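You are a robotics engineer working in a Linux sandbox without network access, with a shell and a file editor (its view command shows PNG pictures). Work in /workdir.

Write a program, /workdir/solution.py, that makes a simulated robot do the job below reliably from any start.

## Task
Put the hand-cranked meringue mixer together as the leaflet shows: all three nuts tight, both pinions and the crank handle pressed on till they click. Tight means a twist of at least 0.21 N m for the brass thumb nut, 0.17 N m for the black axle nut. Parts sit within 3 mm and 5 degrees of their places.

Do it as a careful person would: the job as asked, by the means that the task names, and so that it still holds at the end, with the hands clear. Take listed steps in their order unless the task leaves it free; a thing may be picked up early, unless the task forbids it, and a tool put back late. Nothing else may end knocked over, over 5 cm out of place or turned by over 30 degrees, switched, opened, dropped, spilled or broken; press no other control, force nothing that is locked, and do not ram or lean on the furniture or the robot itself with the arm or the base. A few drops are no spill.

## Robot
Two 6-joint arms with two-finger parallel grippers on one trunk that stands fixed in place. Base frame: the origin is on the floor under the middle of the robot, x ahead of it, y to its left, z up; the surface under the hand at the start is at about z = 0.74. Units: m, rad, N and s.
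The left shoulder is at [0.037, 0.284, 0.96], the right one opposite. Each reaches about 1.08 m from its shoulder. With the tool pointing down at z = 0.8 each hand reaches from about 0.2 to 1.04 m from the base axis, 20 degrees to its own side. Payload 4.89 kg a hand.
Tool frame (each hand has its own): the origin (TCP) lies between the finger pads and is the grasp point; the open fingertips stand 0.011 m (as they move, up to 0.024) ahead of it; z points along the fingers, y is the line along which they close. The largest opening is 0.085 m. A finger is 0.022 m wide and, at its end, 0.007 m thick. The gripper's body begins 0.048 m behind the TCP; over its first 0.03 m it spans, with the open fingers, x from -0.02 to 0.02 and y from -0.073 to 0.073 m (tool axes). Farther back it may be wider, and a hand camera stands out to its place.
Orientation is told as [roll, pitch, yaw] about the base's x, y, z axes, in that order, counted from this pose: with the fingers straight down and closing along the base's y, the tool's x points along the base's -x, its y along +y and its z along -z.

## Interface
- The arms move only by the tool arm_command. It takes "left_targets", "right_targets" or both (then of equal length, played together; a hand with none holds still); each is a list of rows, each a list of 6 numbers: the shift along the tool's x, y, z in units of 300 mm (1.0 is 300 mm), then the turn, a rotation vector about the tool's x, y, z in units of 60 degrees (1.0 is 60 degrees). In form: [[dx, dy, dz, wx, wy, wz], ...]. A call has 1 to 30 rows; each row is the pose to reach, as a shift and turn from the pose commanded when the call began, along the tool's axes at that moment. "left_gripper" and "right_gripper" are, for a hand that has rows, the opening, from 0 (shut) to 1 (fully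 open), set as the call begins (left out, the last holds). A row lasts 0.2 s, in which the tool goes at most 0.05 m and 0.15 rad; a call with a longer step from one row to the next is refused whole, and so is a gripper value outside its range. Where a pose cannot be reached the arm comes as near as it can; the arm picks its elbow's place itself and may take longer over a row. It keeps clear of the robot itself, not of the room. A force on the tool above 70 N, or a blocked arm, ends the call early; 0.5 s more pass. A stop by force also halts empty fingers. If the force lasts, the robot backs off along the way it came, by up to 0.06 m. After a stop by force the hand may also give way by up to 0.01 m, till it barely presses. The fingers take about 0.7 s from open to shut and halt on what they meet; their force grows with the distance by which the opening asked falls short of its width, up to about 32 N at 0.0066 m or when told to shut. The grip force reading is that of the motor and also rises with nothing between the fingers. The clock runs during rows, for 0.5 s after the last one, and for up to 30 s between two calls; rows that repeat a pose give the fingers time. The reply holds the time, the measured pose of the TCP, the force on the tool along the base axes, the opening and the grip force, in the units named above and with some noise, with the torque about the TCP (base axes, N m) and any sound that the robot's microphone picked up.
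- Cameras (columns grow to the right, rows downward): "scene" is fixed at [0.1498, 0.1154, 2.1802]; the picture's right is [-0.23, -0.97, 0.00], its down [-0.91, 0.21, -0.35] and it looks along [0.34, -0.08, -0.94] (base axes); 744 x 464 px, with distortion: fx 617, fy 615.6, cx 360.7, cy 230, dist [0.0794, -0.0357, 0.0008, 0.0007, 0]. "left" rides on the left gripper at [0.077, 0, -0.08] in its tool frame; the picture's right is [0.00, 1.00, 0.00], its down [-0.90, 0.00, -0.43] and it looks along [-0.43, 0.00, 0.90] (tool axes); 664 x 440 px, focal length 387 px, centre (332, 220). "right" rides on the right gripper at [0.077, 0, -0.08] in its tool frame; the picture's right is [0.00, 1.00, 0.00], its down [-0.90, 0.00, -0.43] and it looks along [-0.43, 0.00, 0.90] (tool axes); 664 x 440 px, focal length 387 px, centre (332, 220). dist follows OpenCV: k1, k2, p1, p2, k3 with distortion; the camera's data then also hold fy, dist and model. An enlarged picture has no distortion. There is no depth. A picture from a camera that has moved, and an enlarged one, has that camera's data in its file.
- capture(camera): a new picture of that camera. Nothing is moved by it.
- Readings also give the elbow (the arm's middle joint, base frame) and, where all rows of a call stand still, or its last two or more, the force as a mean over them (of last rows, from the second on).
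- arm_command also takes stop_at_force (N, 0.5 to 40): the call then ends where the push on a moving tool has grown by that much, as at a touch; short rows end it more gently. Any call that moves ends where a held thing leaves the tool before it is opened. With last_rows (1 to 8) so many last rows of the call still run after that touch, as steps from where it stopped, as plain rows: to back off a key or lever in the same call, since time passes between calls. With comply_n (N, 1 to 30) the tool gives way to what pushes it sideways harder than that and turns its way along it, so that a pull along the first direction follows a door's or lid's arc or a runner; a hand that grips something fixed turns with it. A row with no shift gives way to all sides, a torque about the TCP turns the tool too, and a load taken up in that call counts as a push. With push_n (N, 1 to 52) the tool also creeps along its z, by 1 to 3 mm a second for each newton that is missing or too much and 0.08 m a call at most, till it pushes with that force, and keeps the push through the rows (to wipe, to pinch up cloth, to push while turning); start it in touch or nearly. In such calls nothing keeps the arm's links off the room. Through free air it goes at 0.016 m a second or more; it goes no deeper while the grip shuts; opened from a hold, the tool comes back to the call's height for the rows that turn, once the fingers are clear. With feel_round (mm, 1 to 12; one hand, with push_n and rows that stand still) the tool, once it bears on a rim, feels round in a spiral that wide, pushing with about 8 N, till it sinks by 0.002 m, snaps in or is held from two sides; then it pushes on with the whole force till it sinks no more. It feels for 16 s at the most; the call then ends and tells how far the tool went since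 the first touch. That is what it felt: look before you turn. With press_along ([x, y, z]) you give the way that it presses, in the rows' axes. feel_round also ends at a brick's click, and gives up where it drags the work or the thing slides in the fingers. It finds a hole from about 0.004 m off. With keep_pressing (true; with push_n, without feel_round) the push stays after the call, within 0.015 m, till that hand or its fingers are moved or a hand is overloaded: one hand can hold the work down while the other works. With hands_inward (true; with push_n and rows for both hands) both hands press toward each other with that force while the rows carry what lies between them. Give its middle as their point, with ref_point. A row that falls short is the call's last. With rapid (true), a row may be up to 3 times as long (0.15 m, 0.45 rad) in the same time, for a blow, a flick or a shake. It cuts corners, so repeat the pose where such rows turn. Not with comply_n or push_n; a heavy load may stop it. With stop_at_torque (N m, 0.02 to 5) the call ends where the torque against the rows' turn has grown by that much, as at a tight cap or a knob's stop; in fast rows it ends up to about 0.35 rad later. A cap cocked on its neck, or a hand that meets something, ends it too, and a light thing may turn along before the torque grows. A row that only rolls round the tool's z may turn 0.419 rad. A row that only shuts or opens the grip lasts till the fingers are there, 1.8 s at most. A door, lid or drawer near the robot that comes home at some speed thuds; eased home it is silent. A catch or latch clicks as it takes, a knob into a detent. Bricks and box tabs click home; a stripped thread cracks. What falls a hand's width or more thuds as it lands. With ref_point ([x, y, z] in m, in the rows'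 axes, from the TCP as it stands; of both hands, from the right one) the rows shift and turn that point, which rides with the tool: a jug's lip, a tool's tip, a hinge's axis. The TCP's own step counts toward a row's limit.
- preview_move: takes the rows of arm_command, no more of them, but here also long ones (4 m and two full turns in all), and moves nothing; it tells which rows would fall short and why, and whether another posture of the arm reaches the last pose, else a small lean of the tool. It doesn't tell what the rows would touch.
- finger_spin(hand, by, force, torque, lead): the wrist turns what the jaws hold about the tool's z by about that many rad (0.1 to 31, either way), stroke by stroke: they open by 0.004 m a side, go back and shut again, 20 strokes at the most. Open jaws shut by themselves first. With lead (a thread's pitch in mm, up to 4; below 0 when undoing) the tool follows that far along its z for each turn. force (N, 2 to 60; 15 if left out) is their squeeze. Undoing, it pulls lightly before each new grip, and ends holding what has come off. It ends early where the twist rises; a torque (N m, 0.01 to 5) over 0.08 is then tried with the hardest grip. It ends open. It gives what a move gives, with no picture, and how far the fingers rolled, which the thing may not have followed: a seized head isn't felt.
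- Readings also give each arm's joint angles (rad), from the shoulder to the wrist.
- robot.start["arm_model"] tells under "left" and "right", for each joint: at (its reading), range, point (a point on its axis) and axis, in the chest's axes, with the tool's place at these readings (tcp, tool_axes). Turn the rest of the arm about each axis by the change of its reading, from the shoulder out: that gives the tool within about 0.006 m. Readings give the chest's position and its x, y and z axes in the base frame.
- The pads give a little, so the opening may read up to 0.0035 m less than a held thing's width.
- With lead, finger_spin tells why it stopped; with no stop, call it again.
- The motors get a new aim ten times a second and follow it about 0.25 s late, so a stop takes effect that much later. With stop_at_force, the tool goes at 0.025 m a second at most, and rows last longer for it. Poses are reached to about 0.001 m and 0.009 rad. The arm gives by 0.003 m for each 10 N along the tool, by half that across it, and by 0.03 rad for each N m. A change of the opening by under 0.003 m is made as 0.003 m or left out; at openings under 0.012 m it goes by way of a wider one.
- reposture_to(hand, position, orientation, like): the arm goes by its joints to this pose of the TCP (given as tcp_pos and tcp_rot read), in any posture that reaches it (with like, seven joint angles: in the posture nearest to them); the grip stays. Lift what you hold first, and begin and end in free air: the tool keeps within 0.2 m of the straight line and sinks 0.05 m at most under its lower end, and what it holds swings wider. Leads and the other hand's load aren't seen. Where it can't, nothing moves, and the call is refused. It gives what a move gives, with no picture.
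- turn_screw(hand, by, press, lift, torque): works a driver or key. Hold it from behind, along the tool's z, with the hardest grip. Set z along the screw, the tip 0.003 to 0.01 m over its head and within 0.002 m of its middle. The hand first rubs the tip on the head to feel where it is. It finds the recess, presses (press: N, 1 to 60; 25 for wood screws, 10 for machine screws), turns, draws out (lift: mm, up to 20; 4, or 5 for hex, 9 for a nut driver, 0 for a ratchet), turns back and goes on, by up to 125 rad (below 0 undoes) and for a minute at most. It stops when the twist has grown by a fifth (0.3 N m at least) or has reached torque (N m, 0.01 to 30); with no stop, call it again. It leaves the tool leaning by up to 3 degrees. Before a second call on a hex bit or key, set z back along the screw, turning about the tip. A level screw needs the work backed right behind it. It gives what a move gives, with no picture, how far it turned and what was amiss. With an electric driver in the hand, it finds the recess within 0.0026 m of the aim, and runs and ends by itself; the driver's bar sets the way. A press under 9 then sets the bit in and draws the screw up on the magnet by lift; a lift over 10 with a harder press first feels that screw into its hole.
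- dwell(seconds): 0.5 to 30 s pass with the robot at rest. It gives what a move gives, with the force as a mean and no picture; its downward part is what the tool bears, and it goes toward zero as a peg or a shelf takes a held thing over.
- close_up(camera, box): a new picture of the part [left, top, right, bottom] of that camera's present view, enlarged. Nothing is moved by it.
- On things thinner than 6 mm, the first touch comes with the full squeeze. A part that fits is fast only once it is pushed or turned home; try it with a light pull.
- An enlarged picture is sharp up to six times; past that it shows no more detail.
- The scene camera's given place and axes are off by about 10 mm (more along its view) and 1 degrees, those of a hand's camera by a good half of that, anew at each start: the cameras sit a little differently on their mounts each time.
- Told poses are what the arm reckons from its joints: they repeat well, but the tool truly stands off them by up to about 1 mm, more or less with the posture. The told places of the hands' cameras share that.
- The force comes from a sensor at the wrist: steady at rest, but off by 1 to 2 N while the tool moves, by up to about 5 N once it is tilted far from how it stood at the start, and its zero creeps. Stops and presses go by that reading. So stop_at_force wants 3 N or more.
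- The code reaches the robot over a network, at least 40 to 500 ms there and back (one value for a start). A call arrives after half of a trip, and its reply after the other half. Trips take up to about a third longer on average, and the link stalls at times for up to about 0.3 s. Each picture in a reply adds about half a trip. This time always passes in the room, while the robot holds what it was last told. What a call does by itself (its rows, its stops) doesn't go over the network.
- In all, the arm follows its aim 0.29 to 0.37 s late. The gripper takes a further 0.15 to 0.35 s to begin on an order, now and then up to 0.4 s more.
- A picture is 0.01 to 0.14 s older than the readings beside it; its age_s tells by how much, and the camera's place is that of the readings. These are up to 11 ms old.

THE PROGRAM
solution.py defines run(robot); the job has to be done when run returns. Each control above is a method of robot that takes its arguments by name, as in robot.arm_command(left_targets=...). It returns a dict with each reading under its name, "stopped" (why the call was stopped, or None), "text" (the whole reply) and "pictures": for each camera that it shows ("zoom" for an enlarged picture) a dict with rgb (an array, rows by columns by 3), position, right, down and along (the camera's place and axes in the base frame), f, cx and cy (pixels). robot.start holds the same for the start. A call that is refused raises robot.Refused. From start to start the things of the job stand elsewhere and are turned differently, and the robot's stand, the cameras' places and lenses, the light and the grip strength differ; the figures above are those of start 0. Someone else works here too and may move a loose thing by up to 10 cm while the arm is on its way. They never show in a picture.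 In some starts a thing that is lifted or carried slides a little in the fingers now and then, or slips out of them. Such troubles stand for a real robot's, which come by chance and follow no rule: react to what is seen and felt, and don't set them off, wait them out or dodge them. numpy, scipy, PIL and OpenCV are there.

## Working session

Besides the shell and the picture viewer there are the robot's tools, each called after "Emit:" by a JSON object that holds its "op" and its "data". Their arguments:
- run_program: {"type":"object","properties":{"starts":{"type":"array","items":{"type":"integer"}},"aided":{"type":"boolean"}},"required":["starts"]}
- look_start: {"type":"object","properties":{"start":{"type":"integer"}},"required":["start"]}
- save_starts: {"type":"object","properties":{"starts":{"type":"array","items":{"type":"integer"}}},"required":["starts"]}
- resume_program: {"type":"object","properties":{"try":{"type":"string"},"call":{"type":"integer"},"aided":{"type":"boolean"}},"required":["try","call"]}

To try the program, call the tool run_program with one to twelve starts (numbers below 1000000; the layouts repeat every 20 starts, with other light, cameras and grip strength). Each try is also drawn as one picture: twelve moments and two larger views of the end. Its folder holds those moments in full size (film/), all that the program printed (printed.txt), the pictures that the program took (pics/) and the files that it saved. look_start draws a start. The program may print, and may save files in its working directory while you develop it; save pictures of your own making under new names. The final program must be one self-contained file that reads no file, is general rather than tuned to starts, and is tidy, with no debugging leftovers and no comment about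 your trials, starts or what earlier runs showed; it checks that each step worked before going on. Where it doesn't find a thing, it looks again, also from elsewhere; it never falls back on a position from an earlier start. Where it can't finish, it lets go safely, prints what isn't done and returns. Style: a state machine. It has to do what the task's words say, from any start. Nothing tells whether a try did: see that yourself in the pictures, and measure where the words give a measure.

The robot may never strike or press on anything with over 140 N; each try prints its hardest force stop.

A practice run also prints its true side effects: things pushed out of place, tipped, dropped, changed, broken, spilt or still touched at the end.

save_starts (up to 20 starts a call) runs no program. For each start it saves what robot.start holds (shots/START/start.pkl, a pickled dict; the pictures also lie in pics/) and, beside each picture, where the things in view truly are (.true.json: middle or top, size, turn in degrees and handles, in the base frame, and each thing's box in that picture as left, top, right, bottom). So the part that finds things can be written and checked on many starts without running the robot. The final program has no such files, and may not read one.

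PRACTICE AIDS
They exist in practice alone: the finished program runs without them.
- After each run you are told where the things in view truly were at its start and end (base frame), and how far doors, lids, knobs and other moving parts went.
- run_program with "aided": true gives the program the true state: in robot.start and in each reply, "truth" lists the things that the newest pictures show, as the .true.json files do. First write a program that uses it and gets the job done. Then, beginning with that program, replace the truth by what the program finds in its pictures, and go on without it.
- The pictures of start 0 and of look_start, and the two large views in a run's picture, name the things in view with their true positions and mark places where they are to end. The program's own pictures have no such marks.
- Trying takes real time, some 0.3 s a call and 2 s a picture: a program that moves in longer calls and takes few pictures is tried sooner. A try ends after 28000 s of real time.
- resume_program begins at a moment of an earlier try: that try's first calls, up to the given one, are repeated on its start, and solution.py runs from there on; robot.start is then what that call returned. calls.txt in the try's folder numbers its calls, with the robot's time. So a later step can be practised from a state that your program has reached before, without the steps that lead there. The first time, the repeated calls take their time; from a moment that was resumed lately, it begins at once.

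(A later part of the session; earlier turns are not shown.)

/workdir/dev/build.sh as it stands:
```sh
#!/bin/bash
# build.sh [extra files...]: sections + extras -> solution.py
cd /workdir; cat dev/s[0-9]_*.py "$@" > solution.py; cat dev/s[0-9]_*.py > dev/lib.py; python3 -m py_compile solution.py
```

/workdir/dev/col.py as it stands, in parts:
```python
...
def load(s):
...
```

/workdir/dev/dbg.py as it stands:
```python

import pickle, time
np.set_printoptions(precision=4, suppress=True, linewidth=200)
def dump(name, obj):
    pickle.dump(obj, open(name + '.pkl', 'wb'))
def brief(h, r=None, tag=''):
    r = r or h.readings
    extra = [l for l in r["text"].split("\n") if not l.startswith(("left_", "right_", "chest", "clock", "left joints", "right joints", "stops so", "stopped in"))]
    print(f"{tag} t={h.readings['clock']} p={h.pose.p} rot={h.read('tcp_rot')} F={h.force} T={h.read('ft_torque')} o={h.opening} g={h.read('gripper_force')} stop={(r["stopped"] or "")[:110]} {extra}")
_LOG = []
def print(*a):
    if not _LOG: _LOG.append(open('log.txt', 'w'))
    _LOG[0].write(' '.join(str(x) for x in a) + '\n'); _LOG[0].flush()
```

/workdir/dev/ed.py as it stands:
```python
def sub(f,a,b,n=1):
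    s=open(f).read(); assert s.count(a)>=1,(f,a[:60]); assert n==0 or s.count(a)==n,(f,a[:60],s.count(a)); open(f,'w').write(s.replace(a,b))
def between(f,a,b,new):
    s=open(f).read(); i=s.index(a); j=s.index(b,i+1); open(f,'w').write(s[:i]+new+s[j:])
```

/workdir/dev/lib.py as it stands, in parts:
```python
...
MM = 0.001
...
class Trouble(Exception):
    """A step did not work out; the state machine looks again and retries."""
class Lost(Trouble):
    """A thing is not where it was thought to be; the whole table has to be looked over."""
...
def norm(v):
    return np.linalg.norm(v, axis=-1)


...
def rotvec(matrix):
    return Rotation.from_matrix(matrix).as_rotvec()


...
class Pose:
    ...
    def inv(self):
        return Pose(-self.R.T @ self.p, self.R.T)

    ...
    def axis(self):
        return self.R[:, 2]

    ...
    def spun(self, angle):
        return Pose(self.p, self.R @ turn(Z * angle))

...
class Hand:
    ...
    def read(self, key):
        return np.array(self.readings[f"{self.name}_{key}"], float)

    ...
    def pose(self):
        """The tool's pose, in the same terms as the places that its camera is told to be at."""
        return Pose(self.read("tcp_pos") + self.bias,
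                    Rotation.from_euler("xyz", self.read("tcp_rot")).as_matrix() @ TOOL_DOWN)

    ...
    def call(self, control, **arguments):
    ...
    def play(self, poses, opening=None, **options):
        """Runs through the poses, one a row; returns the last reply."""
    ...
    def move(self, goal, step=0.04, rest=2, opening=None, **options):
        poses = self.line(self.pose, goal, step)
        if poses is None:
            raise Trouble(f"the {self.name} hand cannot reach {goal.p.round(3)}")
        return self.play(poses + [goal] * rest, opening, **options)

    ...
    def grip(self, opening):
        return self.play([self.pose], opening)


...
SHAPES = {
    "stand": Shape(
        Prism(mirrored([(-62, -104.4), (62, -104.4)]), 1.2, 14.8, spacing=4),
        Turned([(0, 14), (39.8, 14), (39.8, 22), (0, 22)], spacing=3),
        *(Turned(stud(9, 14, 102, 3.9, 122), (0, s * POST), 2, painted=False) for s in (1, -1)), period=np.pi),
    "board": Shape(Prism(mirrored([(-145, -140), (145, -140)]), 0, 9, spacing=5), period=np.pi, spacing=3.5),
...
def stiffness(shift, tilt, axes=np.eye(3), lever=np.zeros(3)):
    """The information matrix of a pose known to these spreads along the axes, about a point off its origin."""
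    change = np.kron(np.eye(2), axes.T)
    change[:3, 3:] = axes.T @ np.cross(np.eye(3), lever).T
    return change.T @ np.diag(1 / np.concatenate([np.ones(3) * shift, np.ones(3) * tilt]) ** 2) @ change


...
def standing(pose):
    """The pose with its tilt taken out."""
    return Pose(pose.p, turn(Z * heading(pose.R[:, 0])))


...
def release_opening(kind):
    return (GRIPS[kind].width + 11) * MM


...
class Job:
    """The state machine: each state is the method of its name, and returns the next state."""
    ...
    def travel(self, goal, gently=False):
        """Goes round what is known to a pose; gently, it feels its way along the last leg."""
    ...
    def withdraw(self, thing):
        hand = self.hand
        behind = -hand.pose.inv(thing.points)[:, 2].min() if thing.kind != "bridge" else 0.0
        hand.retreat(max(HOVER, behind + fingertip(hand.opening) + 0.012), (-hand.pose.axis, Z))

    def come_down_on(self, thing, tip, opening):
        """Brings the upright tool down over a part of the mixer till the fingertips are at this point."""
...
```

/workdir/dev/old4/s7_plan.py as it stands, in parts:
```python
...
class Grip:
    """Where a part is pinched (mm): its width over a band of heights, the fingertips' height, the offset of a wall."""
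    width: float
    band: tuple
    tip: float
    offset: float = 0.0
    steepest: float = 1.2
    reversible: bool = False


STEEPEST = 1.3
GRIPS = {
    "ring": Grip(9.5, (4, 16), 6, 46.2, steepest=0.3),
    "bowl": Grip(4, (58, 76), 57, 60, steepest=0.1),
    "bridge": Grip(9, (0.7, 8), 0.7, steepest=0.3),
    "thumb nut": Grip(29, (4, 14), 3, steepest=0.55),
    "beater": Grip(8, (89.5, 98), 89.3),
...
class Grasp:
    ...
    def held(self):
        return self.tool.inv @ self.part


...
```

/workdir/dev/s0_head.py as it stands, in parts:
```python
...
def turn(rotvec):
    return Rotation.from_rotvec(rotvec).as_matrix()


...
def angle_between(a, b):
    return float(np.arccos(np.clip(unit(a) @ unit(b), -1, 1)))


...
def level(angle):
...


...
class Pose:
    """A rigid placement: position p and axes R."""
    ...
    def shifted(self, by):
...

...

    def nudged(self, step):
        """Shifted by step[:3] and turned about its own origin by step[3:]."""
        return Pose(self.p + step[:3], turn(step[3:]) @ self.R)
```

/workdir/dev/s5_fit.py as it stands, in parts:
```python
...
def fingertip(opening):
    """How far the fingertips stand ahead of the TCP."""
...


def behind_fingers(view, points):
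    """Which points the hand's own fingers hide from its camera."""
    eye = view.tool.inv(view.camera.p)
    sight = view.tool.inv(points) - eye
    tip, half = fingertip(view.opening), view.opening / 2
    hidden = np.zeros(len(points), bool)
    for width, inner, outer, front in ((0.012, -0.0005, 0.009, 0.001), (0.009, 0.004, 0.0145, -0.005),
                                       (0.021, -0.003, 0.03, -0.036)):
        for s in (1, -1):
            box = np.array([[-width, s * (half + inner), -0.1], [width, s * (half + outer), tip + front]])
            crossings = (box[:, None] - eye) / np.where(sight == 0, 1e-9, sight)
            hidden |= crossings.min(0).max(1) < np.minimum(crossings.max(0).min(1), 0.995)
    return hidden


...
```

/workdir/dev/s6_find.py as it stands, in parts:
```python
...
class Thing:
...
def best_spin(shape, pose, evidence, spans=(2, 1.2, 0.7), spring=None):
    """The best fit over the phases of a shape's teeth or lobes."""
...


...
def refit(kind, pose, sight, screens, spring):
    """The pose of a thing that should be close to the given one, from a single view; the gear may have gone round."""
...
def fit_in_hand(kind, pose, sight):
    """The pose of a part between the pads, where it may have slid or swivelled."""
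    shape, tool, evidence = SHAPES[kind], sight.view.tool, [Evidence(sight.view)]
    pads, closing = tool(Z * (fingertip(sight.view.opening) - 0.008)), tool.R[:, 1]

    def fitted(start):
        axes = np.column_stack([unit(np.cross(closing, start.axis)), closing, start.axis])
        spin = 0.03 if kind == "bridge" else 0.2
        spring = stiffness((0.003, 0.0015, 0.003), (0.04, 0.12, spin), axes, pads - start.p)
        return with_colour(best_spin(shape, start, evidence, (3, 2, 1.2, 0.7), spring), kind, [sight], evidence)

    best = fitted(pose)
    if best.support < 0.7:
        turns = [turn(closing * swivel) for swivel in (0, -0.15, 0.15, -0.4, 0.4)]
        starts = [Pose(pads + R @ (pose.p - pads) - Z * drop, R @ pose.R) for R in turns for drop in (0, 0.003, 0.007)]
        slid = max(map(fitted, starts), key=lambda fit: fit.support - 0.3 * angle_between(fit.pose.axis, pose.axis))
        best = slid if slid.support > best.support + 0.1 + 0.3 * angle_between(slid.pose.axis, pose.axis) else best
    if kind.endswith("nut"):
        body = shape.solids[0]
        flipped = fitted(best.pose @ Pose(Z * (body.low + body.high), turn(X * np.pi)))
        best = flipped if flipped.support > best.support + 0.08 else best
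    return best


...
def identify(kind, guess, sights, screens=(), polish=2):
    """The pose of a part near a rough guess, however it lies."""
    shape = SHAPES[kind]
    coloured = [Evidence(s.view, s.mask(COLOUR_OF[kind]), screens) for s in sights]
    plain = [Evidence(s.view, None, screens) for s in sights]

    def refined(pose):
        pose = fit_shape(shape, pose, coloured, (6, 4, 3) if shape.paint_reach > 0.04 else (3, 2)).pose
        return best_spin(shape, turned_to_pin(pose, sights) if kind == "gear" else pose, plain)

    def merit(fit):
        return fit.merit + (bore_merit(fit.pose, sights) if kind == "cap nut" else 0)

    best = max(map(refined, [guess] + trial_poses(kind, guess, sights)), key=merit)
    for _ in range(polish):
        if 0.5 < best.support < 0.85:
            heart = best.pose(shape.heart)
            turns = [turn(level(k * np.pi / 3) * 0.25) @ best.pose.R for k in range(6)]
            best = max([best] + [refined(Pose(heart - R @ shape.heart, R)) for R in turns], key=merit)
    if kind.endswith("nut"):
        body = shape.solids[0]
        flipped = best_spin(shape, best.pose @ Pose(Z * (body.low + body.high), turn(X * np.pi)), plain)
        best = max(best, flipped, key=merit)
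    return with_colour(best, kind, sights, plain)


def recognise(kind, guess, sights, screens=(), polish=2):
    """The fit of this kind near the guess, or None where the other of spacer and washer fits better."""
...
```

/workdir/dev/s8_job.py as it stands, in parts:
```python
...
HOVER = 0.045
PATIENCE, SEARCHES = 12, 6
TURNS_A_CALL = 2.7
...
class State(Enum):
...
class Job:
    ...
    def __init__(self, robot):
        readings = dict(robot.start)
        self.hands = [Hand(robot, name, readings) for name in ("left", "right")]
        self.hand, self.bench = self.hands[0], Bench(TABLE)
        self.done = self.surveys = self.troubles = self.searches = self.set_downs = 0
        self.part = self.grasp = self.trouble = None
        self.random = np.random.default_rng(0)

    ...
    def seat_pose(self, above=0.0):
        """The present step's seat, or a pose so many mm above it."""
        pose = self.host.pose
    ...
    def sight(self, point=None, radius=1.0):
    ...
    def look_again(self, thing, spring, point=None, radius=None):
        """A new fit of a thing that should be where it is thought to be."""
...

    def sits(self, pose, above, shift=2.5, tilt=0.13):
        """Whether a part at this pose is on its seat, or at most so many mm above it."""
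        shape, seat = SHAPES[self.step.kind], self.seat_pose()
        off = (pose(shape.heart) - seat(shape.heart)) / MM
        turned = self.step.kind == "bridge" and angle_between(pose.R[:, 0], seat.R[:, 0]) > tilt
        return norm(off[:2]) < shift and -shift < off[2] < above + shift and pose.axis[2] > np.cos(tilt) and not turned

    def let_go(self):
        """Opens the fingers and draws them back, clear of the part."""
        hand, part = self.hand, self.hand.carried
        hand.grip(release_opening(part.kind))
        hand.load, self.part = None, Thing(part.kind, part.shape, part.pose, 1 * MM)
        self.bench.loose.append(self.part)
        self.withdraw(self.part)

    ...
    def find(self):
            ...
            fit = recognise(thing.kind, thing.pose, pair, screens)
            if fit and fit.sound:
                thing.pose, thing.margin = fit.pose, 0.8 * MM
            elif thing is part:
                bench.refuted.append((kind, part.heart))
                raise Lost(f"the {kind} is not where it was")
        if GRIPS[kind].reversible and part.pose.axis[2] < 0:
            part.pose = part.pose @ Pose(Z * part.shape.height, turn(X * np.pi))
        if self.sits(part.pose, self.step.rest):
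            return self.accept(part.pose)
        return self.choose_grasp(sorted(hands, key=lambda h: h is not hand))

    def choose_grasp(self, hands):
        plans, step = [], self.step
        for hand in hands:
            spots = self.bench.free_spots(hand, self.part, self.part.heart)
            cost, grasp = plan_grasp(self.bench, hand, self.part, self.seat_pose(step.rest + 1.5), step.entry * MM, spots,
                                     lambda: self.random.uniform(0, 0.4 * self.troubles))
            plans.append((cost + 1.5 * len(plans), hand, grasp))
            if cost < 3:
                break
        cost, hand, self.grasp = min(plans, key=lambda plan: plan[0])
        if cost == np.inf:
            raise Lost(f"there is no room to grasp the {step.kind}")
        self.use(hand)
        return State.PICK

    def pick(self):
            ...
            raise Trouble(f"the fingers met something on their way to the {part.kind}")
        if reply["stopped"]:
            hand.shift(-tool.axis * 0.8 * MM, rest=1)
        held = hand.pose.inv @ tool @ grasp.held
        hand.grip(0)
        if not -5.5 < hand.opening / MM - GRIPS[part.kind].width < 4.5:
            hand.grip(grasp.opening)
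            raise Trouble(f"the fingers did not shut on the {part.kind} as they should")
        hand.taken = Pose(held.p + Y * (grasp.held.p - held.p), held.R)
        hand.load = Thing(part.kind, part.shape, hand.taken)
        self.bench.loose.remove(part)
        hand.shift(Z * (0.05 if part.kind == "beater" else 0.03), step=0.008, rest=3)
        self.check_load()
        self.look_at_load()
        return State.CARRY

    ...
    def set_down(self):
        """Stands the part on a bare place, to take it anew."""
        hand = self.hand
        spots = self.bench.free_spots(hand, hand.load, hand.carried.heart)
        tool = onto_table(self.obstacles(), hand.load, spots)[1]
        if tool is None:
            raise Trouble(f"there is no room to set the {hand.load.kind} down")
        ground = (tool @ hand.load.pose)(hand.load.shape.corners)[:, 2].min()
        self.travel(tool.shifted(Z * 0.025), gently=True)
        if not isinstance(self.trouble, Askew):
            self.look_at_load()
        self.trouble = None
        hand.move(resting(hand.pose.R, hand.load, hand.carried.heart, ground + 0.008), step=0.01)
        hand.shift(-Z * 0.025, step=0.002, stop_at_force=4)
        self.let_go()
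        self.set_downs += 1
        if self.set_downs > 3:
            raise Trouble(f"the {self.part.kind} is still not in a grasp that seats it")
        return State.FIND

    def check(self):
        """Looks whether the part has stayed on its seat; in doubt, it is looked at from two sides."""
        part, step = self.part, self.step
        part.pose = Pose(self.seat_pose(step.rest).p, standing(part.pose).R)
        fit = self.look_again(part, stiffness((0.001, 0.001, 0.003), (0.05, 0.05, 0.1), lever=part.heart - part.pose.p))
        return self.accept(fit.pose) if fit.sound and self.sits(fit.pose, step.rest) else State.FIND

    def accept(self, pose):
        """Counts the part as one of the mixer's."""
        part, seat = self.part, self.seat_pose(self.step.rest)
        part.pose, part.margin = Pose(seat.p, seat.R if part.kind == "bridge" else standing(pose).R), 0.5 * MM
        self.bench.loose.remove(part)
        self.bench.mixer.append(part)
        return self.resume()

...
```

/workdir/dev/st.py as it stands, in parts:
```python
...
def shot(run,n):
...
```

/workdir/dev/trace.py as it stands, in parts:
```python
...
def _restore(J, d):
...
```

```bash
cd /workdir/dev && python3 - <<'E'
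from ed import *
sub('s7_plan.py','''    """Where a part is pinched (mm): its width over a band of heights, the fingertips' height, the offset of a wall."""
    width: float
    band: tuple
    tip: float
    offset: float = 0.0
''','''    """Where a part is pinched (mm): its width over a band of heights, the fingertips' height, the offset of a wall.

    A part that is held by a flared wall tips by the flare (rad) as the pads close on it.
    """
    width: float
    band: tuple
    tip: float
    offset: float = 0.0
    flare: float = 0.0
''')
sub('s7_plan.py','Grip(4, (58, 76), 57, 60, steepest=0.1)','Grip(4, (58, 76), 57, 60, flare=0.048, steepest=0.1)')
sub('s8_job.py','''        hand.taken = Pose(held.p + Y * (grasp.held.p - held.p), held.R)
''','''        tipping = turn(X * np.sign(held.p[1]) * GRIPS[part.kind].flare)
        hand.taken = Pose(held.p + Y * (grasp.held.p - held.p), held.R).turned_about(Z * pad_middle(hand.opening), tipping)
''')
sub('s0_head.py','''    def nudged(self, step):''','''    def turned_about(self, point, R):
        return Pose(point + R @ (self.p - point), R @ self.R)

    def nudged(self, step):''')
sub('s5_fit.py','''def behind_fingers(view, points):''','''def pad_middle(opening):
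    """How far ahead of the TCP the pads bear on a part."""
    return fingertip(opening) - 0.008


def behind_fingers(view, points):''')
sub('s6_find.py','tool(Z * (fingertip(sight.view.opening) - 0.008))','tool(Z * pad_middle(sight.view.opening))')
sub('s6_find.py','''        starts = [Pose(pads + R @ (pose.p - pads) - Z * drop, R @ pose.R) for R in turns for drop in (0, 0.003, 0.007)]''',
'''        starts = [pose.turned_about(pads, R).shifted(-Z * drop) for R in turns for drop in (0, 0.003, 0.007)]''')
sub('s6_find.py','''            heart = best.pose(shape.heart)
            turns = [turn(level(k * np.pi / 3) * 0.25) @ best.pose.R for k in range(6)]
            best = max([best] + [refined(Pose(heart - R @ shape.heart, R)) for R in turns], key=merit)''',
'''            starts = [best.pose.turned_about(best.pose(shape.heart), turn(level(k * np.pi / 3) * 0.25)) for k in range(6)]
            best = max([best, *map(refined, starts)], key=merit)''')
E
./build.sh && cat > a.py <<'E'
from st import *
from multiprocessing import Pool
cv2.setNumThreads(1)
def one(f):
    run=f.split('/')[3]; n=int(f.split('/o')[-1][:3]); d=shot(run,n); h=SHAPES['bowl'].heart
    if '_ref_' in f:
        fit=refit('bowl',d['pose'],d['S'][0],d['screens'],d['spring'])
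    else:
        fit=recognise('bowl',d['pose'],d['S'],d['screens'])
    return f"{run} {n} {f.split('_')[-2]} s={fit.support:.2f} c={fit.colour:.2f} n={fit.count} d={((fit.pose(h)-d['pose'](h))*1000).round(1)} vs old {((fit.pose(h)-d['fit'](h))*1000).round(1)} tilt={np.degrees(angle_between(fit.pose.axis,Z)):.1f} old {np.degrees(angle_between(d['fit'].axis,Z)):.1f}"
if __name__=='__main__':
    print('\n'.join(Pool(2).map(one,sorted(glob.glob('/workdir/runs/01[45]*/o*_ref_bowl.pkl')+glob.glob('/workdir/runs/01[45]*/o*_find_bowl.pkl')))))
E
python3 a.py
```

```text
014_start41 8 find s=0.77 c=0.55 n=825 d=[-0.1  0.3  1.6] vs old [-0.1 -0.  -0. ] tilt=0.1 old 0.1
014_start41 10 ref s=0.75 c=0.54 n=359 d=[-0.4 -0.   0.3] vs old [-0.3 -0.3  0.3] tilt=0.4 old 0.1
014_start41 14 ref s=0.60 c=0.53 n=358 d=[-0.8  0.  -1.5] vs old [-0.7 -0.2  0.2] tilt=0.8 old 1.2
014_start52 8 find s=0.72 c=0.89 n=823 d=[0.2 0.2 1.9] vs old [-0.2 -0.1  0. ] tilt=0.1 old 0.2
014_start52 10 ref s=0.76 c=0.80 n=332 d=[-0.4 -0.1  0.7] vs old [-0.3 -0.4  0.4] tilt=0.3 old 0.1
014_start52 17 ref s=0.65 c=0.76 n=350 d=[-1.4 -0.3 -0.9] vs old [-0.8 -0.4 -0.1] tilt=0.7 old 1.3
014_start54 8 find s=0.80 c=0.86 n=827 d=[0.9 0.6 1.7] vs old [-0.1 -0.  -0. ] tilt=0.3 old 0.2
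014_start54 10 ref s=0.77 c=0.73 n=360 d=[-0.2 -0.1  0.2] vs old [-0.4 -0.3  0.4] tilt=0.5 old 0.0
014_start54 14 ref s=0.80 c=0.78 n=361 d=[-0.4 -1.2  0.5] vs old [-0.2 -0.5  0.4] tilt=0.4 old 0.2
014_start56 8 find s=0.79 c=0.83 n=824 d=[-0.7  0.2  1.1] vs old [-0.1 -0.1 -0.1] tilt=0.4 old 0.2
014_start56 10 ref s=0.79 c=0.76 n=361 d=[ 0.1 -0.4  0.1] vs old [-0.4 -0.3  0.3] tilt=0.5 old 0.1
014_start56 14 ref s=0.49 c=0.66 n=360 d=[-0.2 -0.1 -1.4] vs old [0.  0.1 0.5] tilt=0.9 old 1.2
014_start56 15 find s=0.80 c=0.77 n=795 d=[-2.9 -3.6  7. ] vs old [-0.4 -0.1  0.1] tilt=11.0 old 10.7
014_start56 17 ref s=0.84 c=0.78 n=361 d=[-0.2 -0.4  0.4] vs old [ 0.1 -0.5  0.4] tilt=11.2 old 10.7
014_start56 21 ref s=0.62 c=0.76 n=361 d=[-0.1 -1.1 -1.3] vs old [ 0.2 -0.5  0.3] tilt=0.9 old 1.4
014_start57 8 find s=0.80 c=0.93 n=825 d=[-0.9 -1.4  3.1] vs old [-0.1 -0.  -0. ] tilt=0.2 old 0.1
014_start57 10 ref s=0.79 c=0.94 n=335 d=[-0.4  0.2  0.5] vs old [-0.3  0.5  0.7] tilt=0.4 old 0.2
014_start57 14 ref s=0.61 c=0.87 n=354 d=[ 0.7  0.5 -0.1] vs old [-0.  -0.2  0.3] tilt=1.3 old 0.5
014_start62 8 find s=0.79 c=0.89 n=824 d=[0.  0.2 1.2] vs old [-0.1 -0.  -0. ] tilt=0.3 old 0.2
014_start62 10 ref s=0.79 c=0.79 n=346 d=[-0.5 -0.4  0.1] vs old [-0.5 -0.4  0.2] tilt=0.5 old 0.1
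014_start62 14 ref s=0.66 c=0.75 n=360 d=[-0.7 -0.7 -0.3] vs old [-0.8 -0.1 -0.1] tilt=0.9 old 0.9
014_start69 8 find s=0.80 c=0.89 n=839 d=[-1.6 -0.4  2.5] vs old [ 0.1 -0.  -0. ] tilt=11.1 old 10.9
014_start69 10 ref s=0.79 c=0.91 n=359 d=[0.4 0.4 0. ] vs old [-0.5  0.5  0.5] tilt=10.9 old 11.3
014_start69 14 ref s=0.76 c=0.74 n=360 d=[ 0.5  0.8 -1.3] vs old [-0.3  0.2  0.3] tilt=0.4 old 0.3
015_start43 8 find s=0.77 c=0.89 n=839 d=[-0.2  0.6  1. ] vs old [ 0. -0. -0.] tilt=9.8 old 9.8
015_start43 10 ref s=0.75 c=0.94 n=358 d=[-0.3 -0.2  0.7] vs old [-0.3 -0.4  0.3] tilt=9.7 old 9.9
015_start43 14 ref s=0.54 c=0.68 n=355 d=[ 0.6 -0.3  0.2] vs old [ 0.5 -0.2  0.6] tilt=1.2 old 0.7
015_start44 8 find s=0.83 c=0.89 n=820 d=[-0.2  0.2  1.7] vs old [-0.1 -0.  -0.1] tilt=0.5 old 0.4
015_start44 10 ref s=0.79 c=0.80 n=358 d=[-0.2 -0.5 -0.2] vs old [-0.4 -0.3  0.3] tilt=0.6 old 0.2
015_start44 16 ref s=0.55 c=0.63 n=358 d=[-0.3  0.2  1. ] vs old [-0.2 -0.2  0.9] tilt=1.1 old 1.0
015_start44 17 find s=0.79 c=0.70 n=788 d=[-1.7 -0.5  5.5] vs old [-0.3  0.1  0. ] tilt=8.1 old 7.9
015_start44 19 ref s=0.82 c=0.82 n=360 d=[0.  0.1 0.1] vs old [-0.4  0.   0.3] tilt=8.2 old 7.7
015_start44 23 ref s=0.84 c=0.78 n=361 d=[0.2 1.5 1. ] vs old [-0.2  0.6  0.5] tilt=0.6 old 0.2
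015_start46 17 find s=0.78 c=0.80 n=824 d=[0.1 0.6 0.7] vs old [-0.1 -0.  -0. ] tilt=0.4 old 0.3
015_start46 19 ref s=0.80 c=0.76 n=359 d=[ 0.  -0.4  0.2] vs old [-0.3 -0.3  0.3] tilt=0.5 old 0.1
015_start46 23 ref s=0.66 c=0.85 n=356 d=[ 0.9 -0.5 -0.6] vs old [-0.4 -0.7  0.3] tilt=1.0 old 0.6
015_start53 8 find s=0.77 c=0.77 n=825 d=[-0.2  0.2  0.6] vs old [-0.1 -0.1 -0.1] tilt=0.4 old 0.2
015_start53 10 ref s=0.84 c=0.77 n=310 d=[-0.1  0.   0.2] vs old [-0.5  0.4  0.4] tilt=0.7 old 0.1
015_start53 18 ref s=0.56 c=0.87 n=242 d=[0.3 0.1 0.7] vs old [0. 0. 1.] tilt=2.1 old 2.3
015_start53 19 find s=0.79 c=0.75 n=796 d=[-4.3 10.5 11. ] vs old [-0.4  0.2  0.1] tilt=15.7 old 15.3
015_start53 21 ref s=0.81 c=0.79 n=311 d=[-0.5  0.3 -0.4] vs old [ 0.1  0.5 -0.1] tilt=15.8 old 15.3
015_start53 25 ref s=0.63 c=0.82 n=323 d=[0.2 0.7 0.3] vs old [ 0.4  0.4 -0.2] tilt=0.9 old 1.3
015_start58 8 find s=0.81 c=0.86 n=824 d=[-0.1  0.5  1.5] vs old [-0. -0. -0.] tilt=0.3 old 0.2
015_start58 10 ref s=0.81 c=0.89 n=359 d=[-0.2  0.1  0.3] vs old [-0.4  0.5  0.6] tilt=0.5 old 0.1
015_start58 15 ref s=0.68 c=0.87 n=358 d=[ 0.3  0.8 -0.3] vs old [ 0.1 -0.1  0.3] tilt=1.2 old 0.7
015_start60 8 find s=0.73 c=0.88 n=824 d=[0.9 0.6 0.7] vs old [-0.1 -0.  -0. ] tilt=0.2 old 0.2
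015_start60 10 ref s=0.76 c=0.93 n=357 d=[-0.3  0.1  0.3] vs old [-0.3  0.4  0.5] tilt=0.3 old 0.2
015_start60 14 ref s=0.64 c=0.82 n=358 d=[ 1.   0.3 -0.5] vs old [ 0.1 -0.4 -0. ] tilt=1.2 old 0.4
015_start89 8 find s=0.81 c=0.89 n=838 d=[-1.4 -0.5  2. ] vs old [ 0.1 -0.1 -0.1] tilt=11.1 old 11.0
015_start89 10 ref s=0.78 c=0.92 n=357 d=[-0.3 -0.2  0.3] vs old [-0.5 -0.5  0.5] tilt=10.9 old 11.3
015_start89 14 ref s=0.69 c=0.88 n=356 d=[ 0.5 -0.6  0.2] vs old [ 0.   0.6 -0.4] tilt=1.0 old 0.5
```

```bash
cd /workdir && grep -h 'find_bowl\|find_ring\|find_bridge\|find_gear' runs/01[45]*/log.txt | awk '{print $1,$2,$5,$6,$7,$8}' | sed 's/o[0-9]*_find_//' | sort -s -k1,1 | awk '{printf "%s %s %s %s | ", $1,$2,$5,$6; if (NR%5==0) print ""}'; echo; grep -h '  table' runs/01[45]*/log.txt | awk '{printf "%s ", $2}'; echo; cd dev; cat > a.py <<'E'
import re,glob,numpy as np,collections
R=collections.defaultdict(list)
for f in glob.glob('/workdir/runs/01[345]*/log.txt'):
    L=open(f).read().split('\n')
    for i,l in enumerate(L):
        m=re.search(r'\] CHECK (.*) \(',l)
        if m and '_ref_' in L[i+1]:
            s=float(re.search(r's=([\d.]+)',L[i+1])[1]); d=eval(re.search(r'd=(\[.*?\])',L[i+1])[1]); r=eval(re.search(r'r=(\[.*?\])',L[i+1])[1])
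            R[m[1]].append((s,*d,np.hypot(*r[:2]),'FIND' in L[i+2]))
for k,v in R.items():
    v=np.array(v,float); print(k,len(v),'s',np.percentile(v[:,0],[0,10,50]).round(2),'dz',np.percentile(v[:,3],[0,50,100]).round(1),'dxy max',np.hypot(v[:,1],v[:,2]).max().round(1),'tilt max',v[:,4].max().round(1),'->FIND',v[:,5].sum())
E
python3 a.py
```

```text
bowl s=0.83 787.7] tilt=0 | bowl s=0.78 787.1] tilt=0 | bowl s=0.85 787.0] tilt=0 | bowl s=0.86 787.5] tilt=0 | bowl s=0.89 806.9] tilt=11 | 
bowl s=0.88 787.5] tilt=0 | bowl s=0.87 788.2] tilt=0 | bowl s=0.86 784.6] tilt=11 | bowl s=0.87 784.2] tilt=10 | bowl s=0.88 787.8] tilt=0 | 
bowl s=0.81 805.1] tilt=8 | bowl s=0.83 787.5] tilt=0 | bowl s=0.82 788.6] tilt=0 | bowl s=0.86 810.3] tilt=15 | bowl s=0.85 787.7] tilt=0 | 
bowl s=0.78 787.6] tilt=0 | bowl s=0.87 785.3] tilt=11 | bridge s=0.90 784.7] tilt=7 | bridge s=0.90 786.6] tilt=0 | bridge s=0.89 781.5] tilt=9 | 
bridge s=0.91 786.5] tilt=0 | bridge s=0.92 775.0] tilt=4 | bridge s=0.90 787.2] tilt=0 | bridge s=0.83 786.0] tilt=0 | bridge s=0.90 785.7] tilt=10 | 
bridge s=0.93 785.2] tilt=10 | bridge s=0.89 786.8] tilt=0 | bridge s=0.90 787.4] tilt=0 | bridge s=0.90 787.6] tilt=0 | bridge s=0.90 787.8] tilt=0 | 
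bridge s=0.90 780.2] tilt=6 | bridge s=0.92 780.5] tilt=6 | bridge s=0.84 787.8] tilt=0 | bridge s=0.86 786.9] tilt=0 | gear s=0.67 761.1] tilt=11 | 
gear s=0.80 763.0] tilt=0 | gear s=0.86 763.2] tilt=0 | gear s=0.81 763.4] tilt=0 | gear s=0.86 761.6] tilt=13 | gear s=0.85 762.9] tilt=0 | 
gear s=0.85 762.8] tilt=0 | gear s=0.84 763.0] tilt=0 | gear s=0.87 763.5] tilt=0 | gear s=0.86 762.0] tilt=13 | gear s=0.86 761.7] tilt=12 | 
gear s=0.86 761.1] tilt=11 | gear s=0.87 763.3] tilt=0 | gear s=0.84 763.4] tilt=0 | gear s=0.87 762.7] tilt=0 | gear s=0.85 762.5] tilt=0 | 
ring s=0.82 757.7] tilt=0 | ring s=0.82 757.7] tilt=0 | ring s=0.78 757.4] tilt=1 | ring s=0.84 757.7] tilt=0 | ring s=0.82 757.5] tilt=0 | 
ring s=0.83 758.1] tilt=0 | ring s=0.74 757.2] tilt=1 | ring s=0.91 756.2] tilt=9 | ring s=0.85 757.7] tilt=1 | ring s=0.82 757.7] tilt=1 | 
ring s=0.84 767.9] tilt=5 | ring s=0.79 757.9] tilt=1 | ring s=0.82 758.9] tilt=0 | ring s=0.83 758.0] tilt=0 | ring s=0.82 757.9] tilt=0 | 
ring s=0.80 757.7] tilt=0 | 
0.7406 0.7393 0.7413 0.7392 0.7396 0.7399 0.7406 0.7402 0.7393 0.7403 0.7396 0.7402 0.7412 0.7402 0.7406 0.7412 0.7411 0.7406 0.7409 0.7397 0.7406 0.74 0.7399 0.7398 0.7406 0.7408 0.7401 0.7394 0.7392 0.7398 0.7395 0.7405 0.7402 0.7409 0.7417 0.7391 0.7391 0.7392 0.7395 0.7406 
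ring 20 s [0.83 0.86 0.94] dz [-1.6  0.3  2.2] dxy max 1.4 tilt max 0.2 ->FIND 0.0
bowl 23 s [0.52 0.54 0.79] dz [-1.9 -0.4  0.7] dxy max 1.3 tilt max 2.2 ->FIND 3.0
bridge 20 s [0.86 0.88 0.92] dz [-0.6  1.   1.7] dxy max 1.2 tilt max 4.3 ->FIND 0.0
thumb nut 41 s [0.36 0.86 0.9 ] dz [-2.4 -0.2  1. ] dxy max 2.4 tilt max 2.3 ->FIND 2.0
beater 39 s [0.62 0.74 0.8 ] dz [-3.3 -0.2  1.1] dxy max 1.5 tilt max 2.2 ->FIND 1.0
pinion 36 s [0.88 0.9  0.94] dz [-1.9  0.1  0.8] dxy max 1.1 tilt max 1.6 ->FIND 0.0
spacer 18 s [0.95 0.96 0.97] dz [-1.1  0.4  1.2] dxy max 0.8 tilt max 0.7 ->FIND 0.0
gear 18 s [0.59 0.63 0.83] dz [-1.1  0.3  1. ] dxy max 0.8 tilt max 0.9 ->FIND 0.0
washer 18 s [0.93 0.94 0.96] dz [-0.8  0.4  0.9] dxy max 0.7 tilt max 0.8 ->FIND 0.0
cap nut 18 s [0.74 0.76 0.8 ] dz [-1.3 -0.3  0.4] dxy max 0.4 tilt max 0.3 ->FIND 0.0
handle 18 s [0.75 0.78 0.84] dz [-0.2  0.5  1.7] dxy max 0.9 tilt max 0.8 ->FIND 0.0
```

```bash
cd /workdir/dev && cat t_w.py; ls ../runs/015_start58/state*; grep -n 'washer' ../runs/015_start58/log.txt | cut -c1-200; grep -h 'finger_spin' ../runs/015_*/log.txt | cut -c1-230 | head -12; grep -n 'finger_spin' ../runs/015_start58/calls.txt | head -4 | cut -c1-400
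```

```text
import builtins
def run(robot):
    rd=dict(robot.start)
    if 'pictures' not in rd or 'right' not in rd.get('pictures',{}):
        robot.start['pictures']={n:robot.capture(camera=n)['pictures'][n] for n in ('left','right')}
    if 'arm_model' not in robot.start: robot.start['arm_model']=pickle.load(open('/workdir/shots/10/start.pkl','rb'))['arm_model']
    h=Hand(robot,'right',rd)
    def snap(tag):
        v=h.look(h.pose(Z*0.022),0.025); cv2.imwrite(f'o{tag}.jpg',v.rgb[::-1,::-1,::-1])
        builtins.print(tag,h.read('tcp_pos'),h.read('tcp_rot'),h.opening,h.read('contact_force'),h.read('gripper_force'))
    snap('001_a'); h.grip(0); snap('002_b'); h.grip(0.036); snap('003_c')
../runs/015_start58/state0040.pkl
../runs/015_start58/state0065.pkl
../runs/015_start58/state0092.pkl
../runs/015_start58/state0116.pkl
../runs/015_start58/state0158.pkl
../runs/015_start58/state0196.pkl
../runs/015_start58/state0222.pkl
../runs/015_start58/state0245.pkl
../runs/015_start58/state0280.pkl
../runs/015_start58/state0314.pkl
../runs/015_start58/state0338.pkl
../runs/015_start58/state0362.pkl
../runs/015_start58/state0385.pkl
../runs/015_start58/state0422.pkl
2:    table 0.7405 [[0.2, -0.76], [1.03, 0.72]] [[-0.2, -0.0, -0.1], [-0.1, -0.1, -0.1]] stand [605.0, -19.4, 740.5] -0.1 [('bridge', [737.0, 128.0]), ('bowl', [529.2, 372.3]), ('ring', [600.2, 184.8]
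51:    o023_find_washer s=0.86 c=0.72 n=283 at=[695.2, -263.5, 759.6] tilt=179 d=[-0.1, -1.6, 6.8]
208:[1027s #362] FIND washer (11) right
209:    o095_find_washer s=0.90 c=0.72 n=284 at=[695.1, -263.5, 759.7] tilt=0 d=[-0.1, 0.0, 0.2]
211:[1036s #367] PICK washer (11) right
212:    o097_ref_washer s=0.94 c=0.72 n=141 d=[-0.2, -0.0, 0.4] r=[0.1, 0.0, 0.0]
214:    o098_hand_washer s=0.92 c=0.67 n=114 d=[-0.0, 0.1, -0.4] r=[0.0, 0.2, 0.0] heart=[0.4, 0.1, 21.4] pitch=-0.2 o=0.022
215:[1053s #375] CARRY washer (11) right
216:    o099_hand_washer s=0.96 c=0.60 n=114 d=[0.0, 0.1, -0.4] r=[0.1, 0.2, 0.0] heart=[0.5, 0.1, 21.3] pitch=-0.2 o=0.022
218:[1060s #379] SEAT washer (11) right
220:[1069s #384] CHECK washer (11) right
221:    o101_ref_washer s=0.97 c=0.61 n=127 d=[-0.3, 0.0, 0.3] r=[0.1, -0.4, -0.0]
222:[1069s #385] ADVANCE washer (11) right
    #147 finger_spin {} p=[564.1, -106.9, 882.6] F=[-0.6, 0.0, -0.4] o=0.0412  ['fingers rolled: 17.977', 'strokes: 7']
    #149 finger_spin {} p=[563.7, -106.9, 880.5] F=[0.0, -0.1, -0.6] o=0.0412  ['fingers rolled: 15.708', 'strokes: 6']
    #151 finger_spin {} p=[563.7, -106.7, 878.1] F=[-0.4, -0.4, -0.4] o=0.0412 the twist at the wrist rose to the torque asked for ['fingers rolled: 4.014', 'strokes: 4']
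    #188 finger_spin {} p=[565.7, 65.3, 881.8] F=[-0.2, 0.2, -0.4] o=0.0412  ['fingers rolled: 17.802', 'strokes: 7']
    #190 finger_spin {} p=[566.2, 66.2, 881.1] F=[-0.6, -0.4, -0.3] o=0.0412  ['fingers rolled: 15.708', 'strokes: 6']
    #192 finger_spin {} p=[566.8, 66.3, 879.4] F=[-0.2, -0.5, -0.6] o=0.0407 the twist at the wrist rose to the torque asked for ['fingers rolled: 4.451', 'strokes: 4']
    #461 finger_spin {} p=[611.2, -21.1, 921.7] F=[-0.4, -0.6, -0.7] o=0.0376  ['fingers rolled: 17.977', 'strokes: 7']
    #463 finger_spin {} p=[610.6, -21.3, 920.0] F=[-0.6, 0.0, -0.6] o=0.0376  ['fingers rolled: 15.708', 'strokes: 6']
    #465 finger_spin {} p=[610.6, -21.4, 917.9] F=[-0.2, -0.1, -0.6] o=0.0376 the twist at the wrist rose to the torque asked for ['fingers rolled: 3.927', 'strokes: 4']
    #170 finger_spin {} p=[559.6, -101.1, 881.4] F=[0.1, -0.3, 0.3] o=0.0442  ['fingers rolled: 17.977', 'strokes: 7']
    #172 finger_spin {} p=[559.9, -100.9, 879.9] F=[0.2, -0.4, 0.0] o=0.0442  ['fingers rolled: 15.708', 'strokes: 6']
    #174 finger_spin {} p=[559.6, -101.2, 878.5] F=[0.1, -0.7, -0.1] o=0.0432 the twist at the wrist rose to the torque asked for ['fingers rolled: 4.677', 'strokes: 4']
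151:151 377.2 s finger_spin
153:153 442.8 s finger_spin
155:155 480.2 s finger_spin
189:189 599.7 s finger_spin
```

```bash
cd /workdir/dev && python3 - <<'E'
from ed import *
between('s8_job.py','    def sits(self','    def let_go','''    def sits(self, pose):
        """Whether a part at this pose is on its seat, or no higher than where it comes to rest."""
        step, seat, heart = self.step, self.seat_pose(), SHAPES[self.step.kind].heart
        off, tilt = (pose(heart) - seat(heart)) / MM, 0.06 if step.kind in ("ring", "bowl") else 0.13
        turned = step.kind == "bridge" and angle_between(pose.R[:, 0], seat.R[:, 0]) > tilt
        return norm(off[:2]) < 2.8 and -3.5 < off[2] < step.rest + 3 and pose.axis[2] > np.cos(tilt) and not turned

''')
sub('s8_job.py','self.sits(part.pose, self.step.rest)','self.sits(part.pose)')
between('s8_job.py','    def check(self)','    def accept','''    def check(self):
        """Looks whether the part has stayed on its seat; in doubt, and for the bowl's tilt, it takes two views."""
        part, step = self.part, self.step
        part.pose = Pose(self.seat_pose(step.rest).p, standing(part.pose).R)
        if part.kind == "bowl":
            return State.FIND
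        fit = self.look_again(part, stiffness((0.001, 0.001, 0.003), (0.05, 0.05, 0.1), lever=part.heart - part.pose.p))
        return self.accept(fit.pose) if fit.sound and self.sits(fit.pose) else State.FIND

''')
sub('s8_job.py','''        self.set_downs += 1
        if self.set_downs > 3:
            raise Trouble(f"the {self.part.kind} is still not in a grasp that seats it")
''','')
sub('s8_job.py','self.set_downs','self.attempts',0)
sub('s8_job.py','''        plans, step = [], self.step
''','''        plans, step = [], self.step
        self.attempts += 1
        if self.attempts % 5 == 0:
            raise Trouble(f"the {step.kind} has been taken up several times to no avail")
''')
sub('s8_job.py','PATIENCE, SEARCHES = 12, 6','PATIENCE, SEARCHES = 14, 8')
sub('s6_find.py','''    def fitted(start):
''','''    def fitted(start, spans=(3, 2, 1.2, 0.7)):
''')
sub('s6_find.py','best_spin(shape, start, evidence, (3, 2, 1.2, 0.7), spring), kind','best_spin(shape, start, evidence, spans, spring), kind')
sub('s6_find.py','''    best = fitted(pose)
''','''    best = max(fitted(pose), fitted(pose, (1.2, 0.7)), key=lambda fit: fit.support)
''')
E
./build.sh; cat > a.py <<'E'
from st import *
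from multiprocessing import Pool
cv2.setNumThreads(1)
def one(f):
    run=f.split('/')[3]; n=int(f.split('/o')[-1][:3]); d=shot(run,n); k=d['kind']; pose=d['pose']
    t=d['S'][0].view.tool.inv; h=SHAPES[k].heart
    if k=='bowl':
        a=t@pose
        if np.degrees(abs(a.axis[1]))<0.5: pose=t.inv@a.turned_about(Z*pad_middle(0.0045),turn(X*np.sign(a.p[1])*0.048))
    fit=fit_in_hand(k,pose,d['S'][0])
    return f'{run} {n}',k,fit.support,fit.count,((t@fit.pose)(h)-(t@d['fit'])(h))*1000,np.degrees(angle_between(fit.pose.axis,d['fit'].axis)),np.degrees(angle_between(fit.pose.axis,pose.axis)),(t@fit.pose).p*1000
if __name__=='__main__':
    R=Pool(2).map(one,sorted(glob.glob('/workdir/runs/015*/o*_hand_*.pkl')))
    for k in sorted({r[1] for r in R}):
        Q=[r for r in R if r[1]==k]; print(k,len(Q),'s',np.percentile([r[2] for r in Q],[0,10,50]).round(2))
    for r in R:
        if norm(r[4])>0.7 or r[5]>1.5: print('  ',r[0],r[1],round(r[2],2),r[3],r[4].round(1),'vs old',round(r[5],1),'vs start',round(r[6],1),r[7].round(1))
E
time python3 a.py
```

```text
beater 37 s [0.75 0.79 0.83]
bowl 23 s [0.66 0.72 0.78]
bridge 17 s [0.85 0.87 0.89]
cap nut 21 s [0.74 0.76 0.83]
gear 14 s [0.64 0.81 0.84]
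handle 21 s [0.83 0.88 0.91]
pinion 28 s [0.94 0.94 0.96]
ring 17 s [0.8  0.82 0.83]
spacer 16 s [0.88 0.89 0.9 ]
thumb nut 38 s [0.74 0.88 0.93]
washer 14 s [0.82 0.89 0.92]
   015_start43 11 bowl 0.74 240 [ 0.3 -3.5 -3.5] vs old 4.1 vs start 0.6 [ 1.  55.5 82.6]
   015_start43 12 bowl 0.66 260 [-0.2 -0.6 -0.3] vs old 0.7 vs start 0.8 [ 0.3 60.5 86.2]
   015_start43 47 beater 0.76 144 [-0.2  0.  -0.5] vs old 3.8 vs start 0.7 [ -1.1   0.  114.3]
   015_start43 48 beater 0.79 144 [-0.2  0.  -0.3] vs old 2.0 vs start 0.8 [ -1.2   0.2 114.2]
   015_start43 50 beater 0.78 144 [-0.2  0.  -0.3] vs old 2.8 vs start 0.8 [ -1.2  -0.  114.2]
   015_start43 56 beater 0.82 137 [-0.2 -0.  -0.3] vs old 1.8 vs start 0.6 [ -1.   -0.2 114.1]
   015_start44 11 bowl 0.76 229 [ 2.4 -2.4  1.3] vs old 4.1 vs start 0.6 [ 0.  55.  84.1]
   015_start44 12 bowl 0.76 229 [ 0.9 -3.5 -2.9] vs old 3.5 vs start 0.8 [-0.  54.8 84.4]
   015_start44 14 bowl 0.72 244 [-0.4 -1.5  1.8] vs old 2.3 vs start 0.4 [-1.7 57.5 89.1]
   015_start44 20 bowl 0.78 239 [ 0.4  1.2 -1.1] vs old 2.2 vs start 0.4 [ -0.2 -55.5  83.5]
   015_start44 21 bowl 0.85 235 [ 0.3  0.9 -0. ] vs old 1.0 vs start 1.7 [ -0.3 -55.4  84.1]
   015_start46 20 bowl 0.77 216 [ 0.7 -3.4 -2.9] vs old 3.7 vs start 0.6 [ 1.  55.4 83.4]
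   015_start46 21 bowl 0.72 240 [-0.4 -1.5  2.3] vs old 2.3 vs start 0.3 [-0.3 57.6 88.8]
   015_start53 11 bowl 0.83 193 [0.8 2.  2.1] vs old 2.7 vs start 0.5 [  0.3 -55.7  83.5]
   015_start53 12 bowl 0.82 193 [0.8 2.2 2.6] vs old 3.0 vs start 0.4 [  0.2 -55.6  83.9]
   015_start53 14 bowl 0.82 188 [0.4 1.4 1.6] vs old 1.9 vs start 0.7 [ -0.5 -56.5  83. ]
   015_start53 15 bowl 0.82 187 [0.4 2.2 1.7] vs old 2.7 vs start 0.2 [ -0.7 -55.9  82.8]
   015_start53 17 bowl 0.71 196 [-4.7  1.9  1.7] vs old 5.8 vs start 2.7 [  1.7 -56.8  82.9]
   015_start53 22 bowl 0.76 191 [0.4 1.1 2. ] vs old 3.1 vs start 0.3 [ -0.6 -56.3  83.7]
   015_start53 23 bowl 0.83 189 [0.4 1.9 2.2] vs old 2.5 vs start 0.4 [ -0.5 -55.9  83.7]
   015_start58 11 bowl 0.84 238 [1.5 2.7 2.3] vs old 3.7 vs start 0.3 [  0.8 -55.3  83.4]
   015_start58 12 bowl 0.8 237 [1.6 1.6 2.5] vs old 4.2 vs start 1.0 [  0.9 -55.2  84.2]
   015_start58 14 bowl 0.79 242 [0.8 1.1 0.8] vs old 3.0 vs start 0.4 [  0.5 -55.7  83.4]
   015_start58 51 beater 0.85 124 [-0.3 -0.  -0.2] vs old 2.5 vs start 0.1 [ -0.6  -0.3 113.6]
   015_start58 53 beater 0.86 124 [-0.2 -0.  -0.2] vs old 2.1 vs start 0.1 [ -0.5  -0.4 113.6]
   015_start58 59 beater 0.87 124 [-0.4 -0.  -0.3] vs old 3.9 vs start 0.9 [ -0.9  -0.1 113. ]
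   015_start58 60 beater 0.86 124 [-0.4  0.  -0.3] vs old 3.9 vs start 0.8 [ -0.8  -0.1 113.1]
   015_start60 11 bowl 0.75 223 [ 0.2  1.8 -1.1] vs old 2.9 vs start 0.2 [ -0.3 -55.6  83.5]
   015_start60 12 bowl 0.72 239 [0.1 0.9 1.6] vs old 1.5 vs start 1.1 [  0.5 -56.4  86.8]
   015_start89 11 bowl 0.85 241 [ 0.7 -1.9 -0.3] vs old 1.9 vs start 0.7 [ 1.  55.3 83. ]
   015_start89 12 bowl 0.83 241 [ 1.1 -2.5  1.3] vs old 3.2 vs start 0.7 [ 0.9 55.  83.1]
   015_start89 43 beater 0.8 123 [-0.3 -0.  -0.4] vs old 3.1 vs start 0.1 [ -0.3   0.2 113.6]
   015_start89 46 beater 0.8 123 [-0.2 -0.  -0.3] vs old 2.5 vs start 0.1 [ -0.4   0.1 113.6]
   015_start89 50 beater 0.8 123 [-0.3 -0.  -0.3] vs old 2.7 vs start 0.1 [ -0.4   0.1 113.6]
real	0m18.933s
user	0m34.740s
sys	0m1.781s
```

```bash
cd /workdir/dev && grep -n 'finger_spin' ../runs/015_start58/log.txt | head -3 | cut -c1-60; sed -n 360,364p ../runs/015_start58/calls.txt; cat > t_x.py <<'E'

def measure(J, nut):
    hand=J.hand; opening=release_opening(nut.kind)
    tool=J.come_down_on(nut, nut.pose.p + Z * (4 * MM + fingertip(opening - 0.011) - fingertip(opening)), opening)
    hand.move(tool, step=0.004, stop_at_force=5)
    z0=hand.call('dwell',seconds=1); zero=hand.read('ft_torque')[2]
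    hand.grip(0); p0=hand.pose; out=[]
    for k in range(1,26):
        hand.play([p0.spun(0.015*k)]*3); tq=hand.read('ft_torque')[2]-zero
        out.append((round(float(rotvec(p0.R.T@hand.pose.R)[2]),3),round(float(tq),3)))
        if abs(tq)>0.36: break
    builtins.print(nut.kind,'open',hand.opening,out)
    hand.grip(opening); J.withdraw(nut)
def run(robot):
    RUN,N,S='015_start58',362,18
    robot.start['pictures']={n:robot.capture(camera=n)['pictures'][n] for n in ('left','right')}
    if 'arm_model' not in robot.start: robot.start['arm_model']=pickle.load(open(f'/workdir/shots/{S}/start.pkl','rb'))['arm_model']
    J=Job(robot); _restore(J,pickle.load(open(f'/workdir/runs/{RUN}/state{N:04d}.pkl','rb')))
    drops=[(0.60,-0.25),(0.70,-0.13)]
    carry=Job.carry
    def dropping(self):
        if self.step.kind=='washer' and drops:
            x,y=drops.pop(0); self.travel(Pose([x,y,0.81],self.hand.pose.R)); self.hand.grip(0.05); self.hand.load=None
            raise Lost('test drop')
        return carry(self)
    Job.carry=dropping; Job.survey0=Job.survey
    first=[1]
    def survey(self):
        if first: first.pop(); return State.FIND
        return self.survey0()
    Job.survey=survey
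    try:
        J.run()
        builtins.print(f'done {J.done}/14', _TROUBLES)
        for k in (4,5,13):
            measure(J,J.bench.mixer[k])
    except Exception: builtins.print(traceback.format_exc()[-900:])
E
./build.sh dev/dbg.py dev/trace.py dev/t_x.py
```

```text
70:    #151 finger_spin {} p=[605.0, -104.7, 884.6] F=[-0.2,
72:    #153 finger_spin {} p=[605.0, -105.3, 880.3] F=[0.2, 
74:    #155 finger_spin {} p=[605.2, -104.9, 879.5] F=[-0.2,
360 1025.2 s arm_command
361 1027.0 s arm_command
362 1027.1 s close_up
363 1029.2 s arm_command
364 1031.9 s arm_command
```

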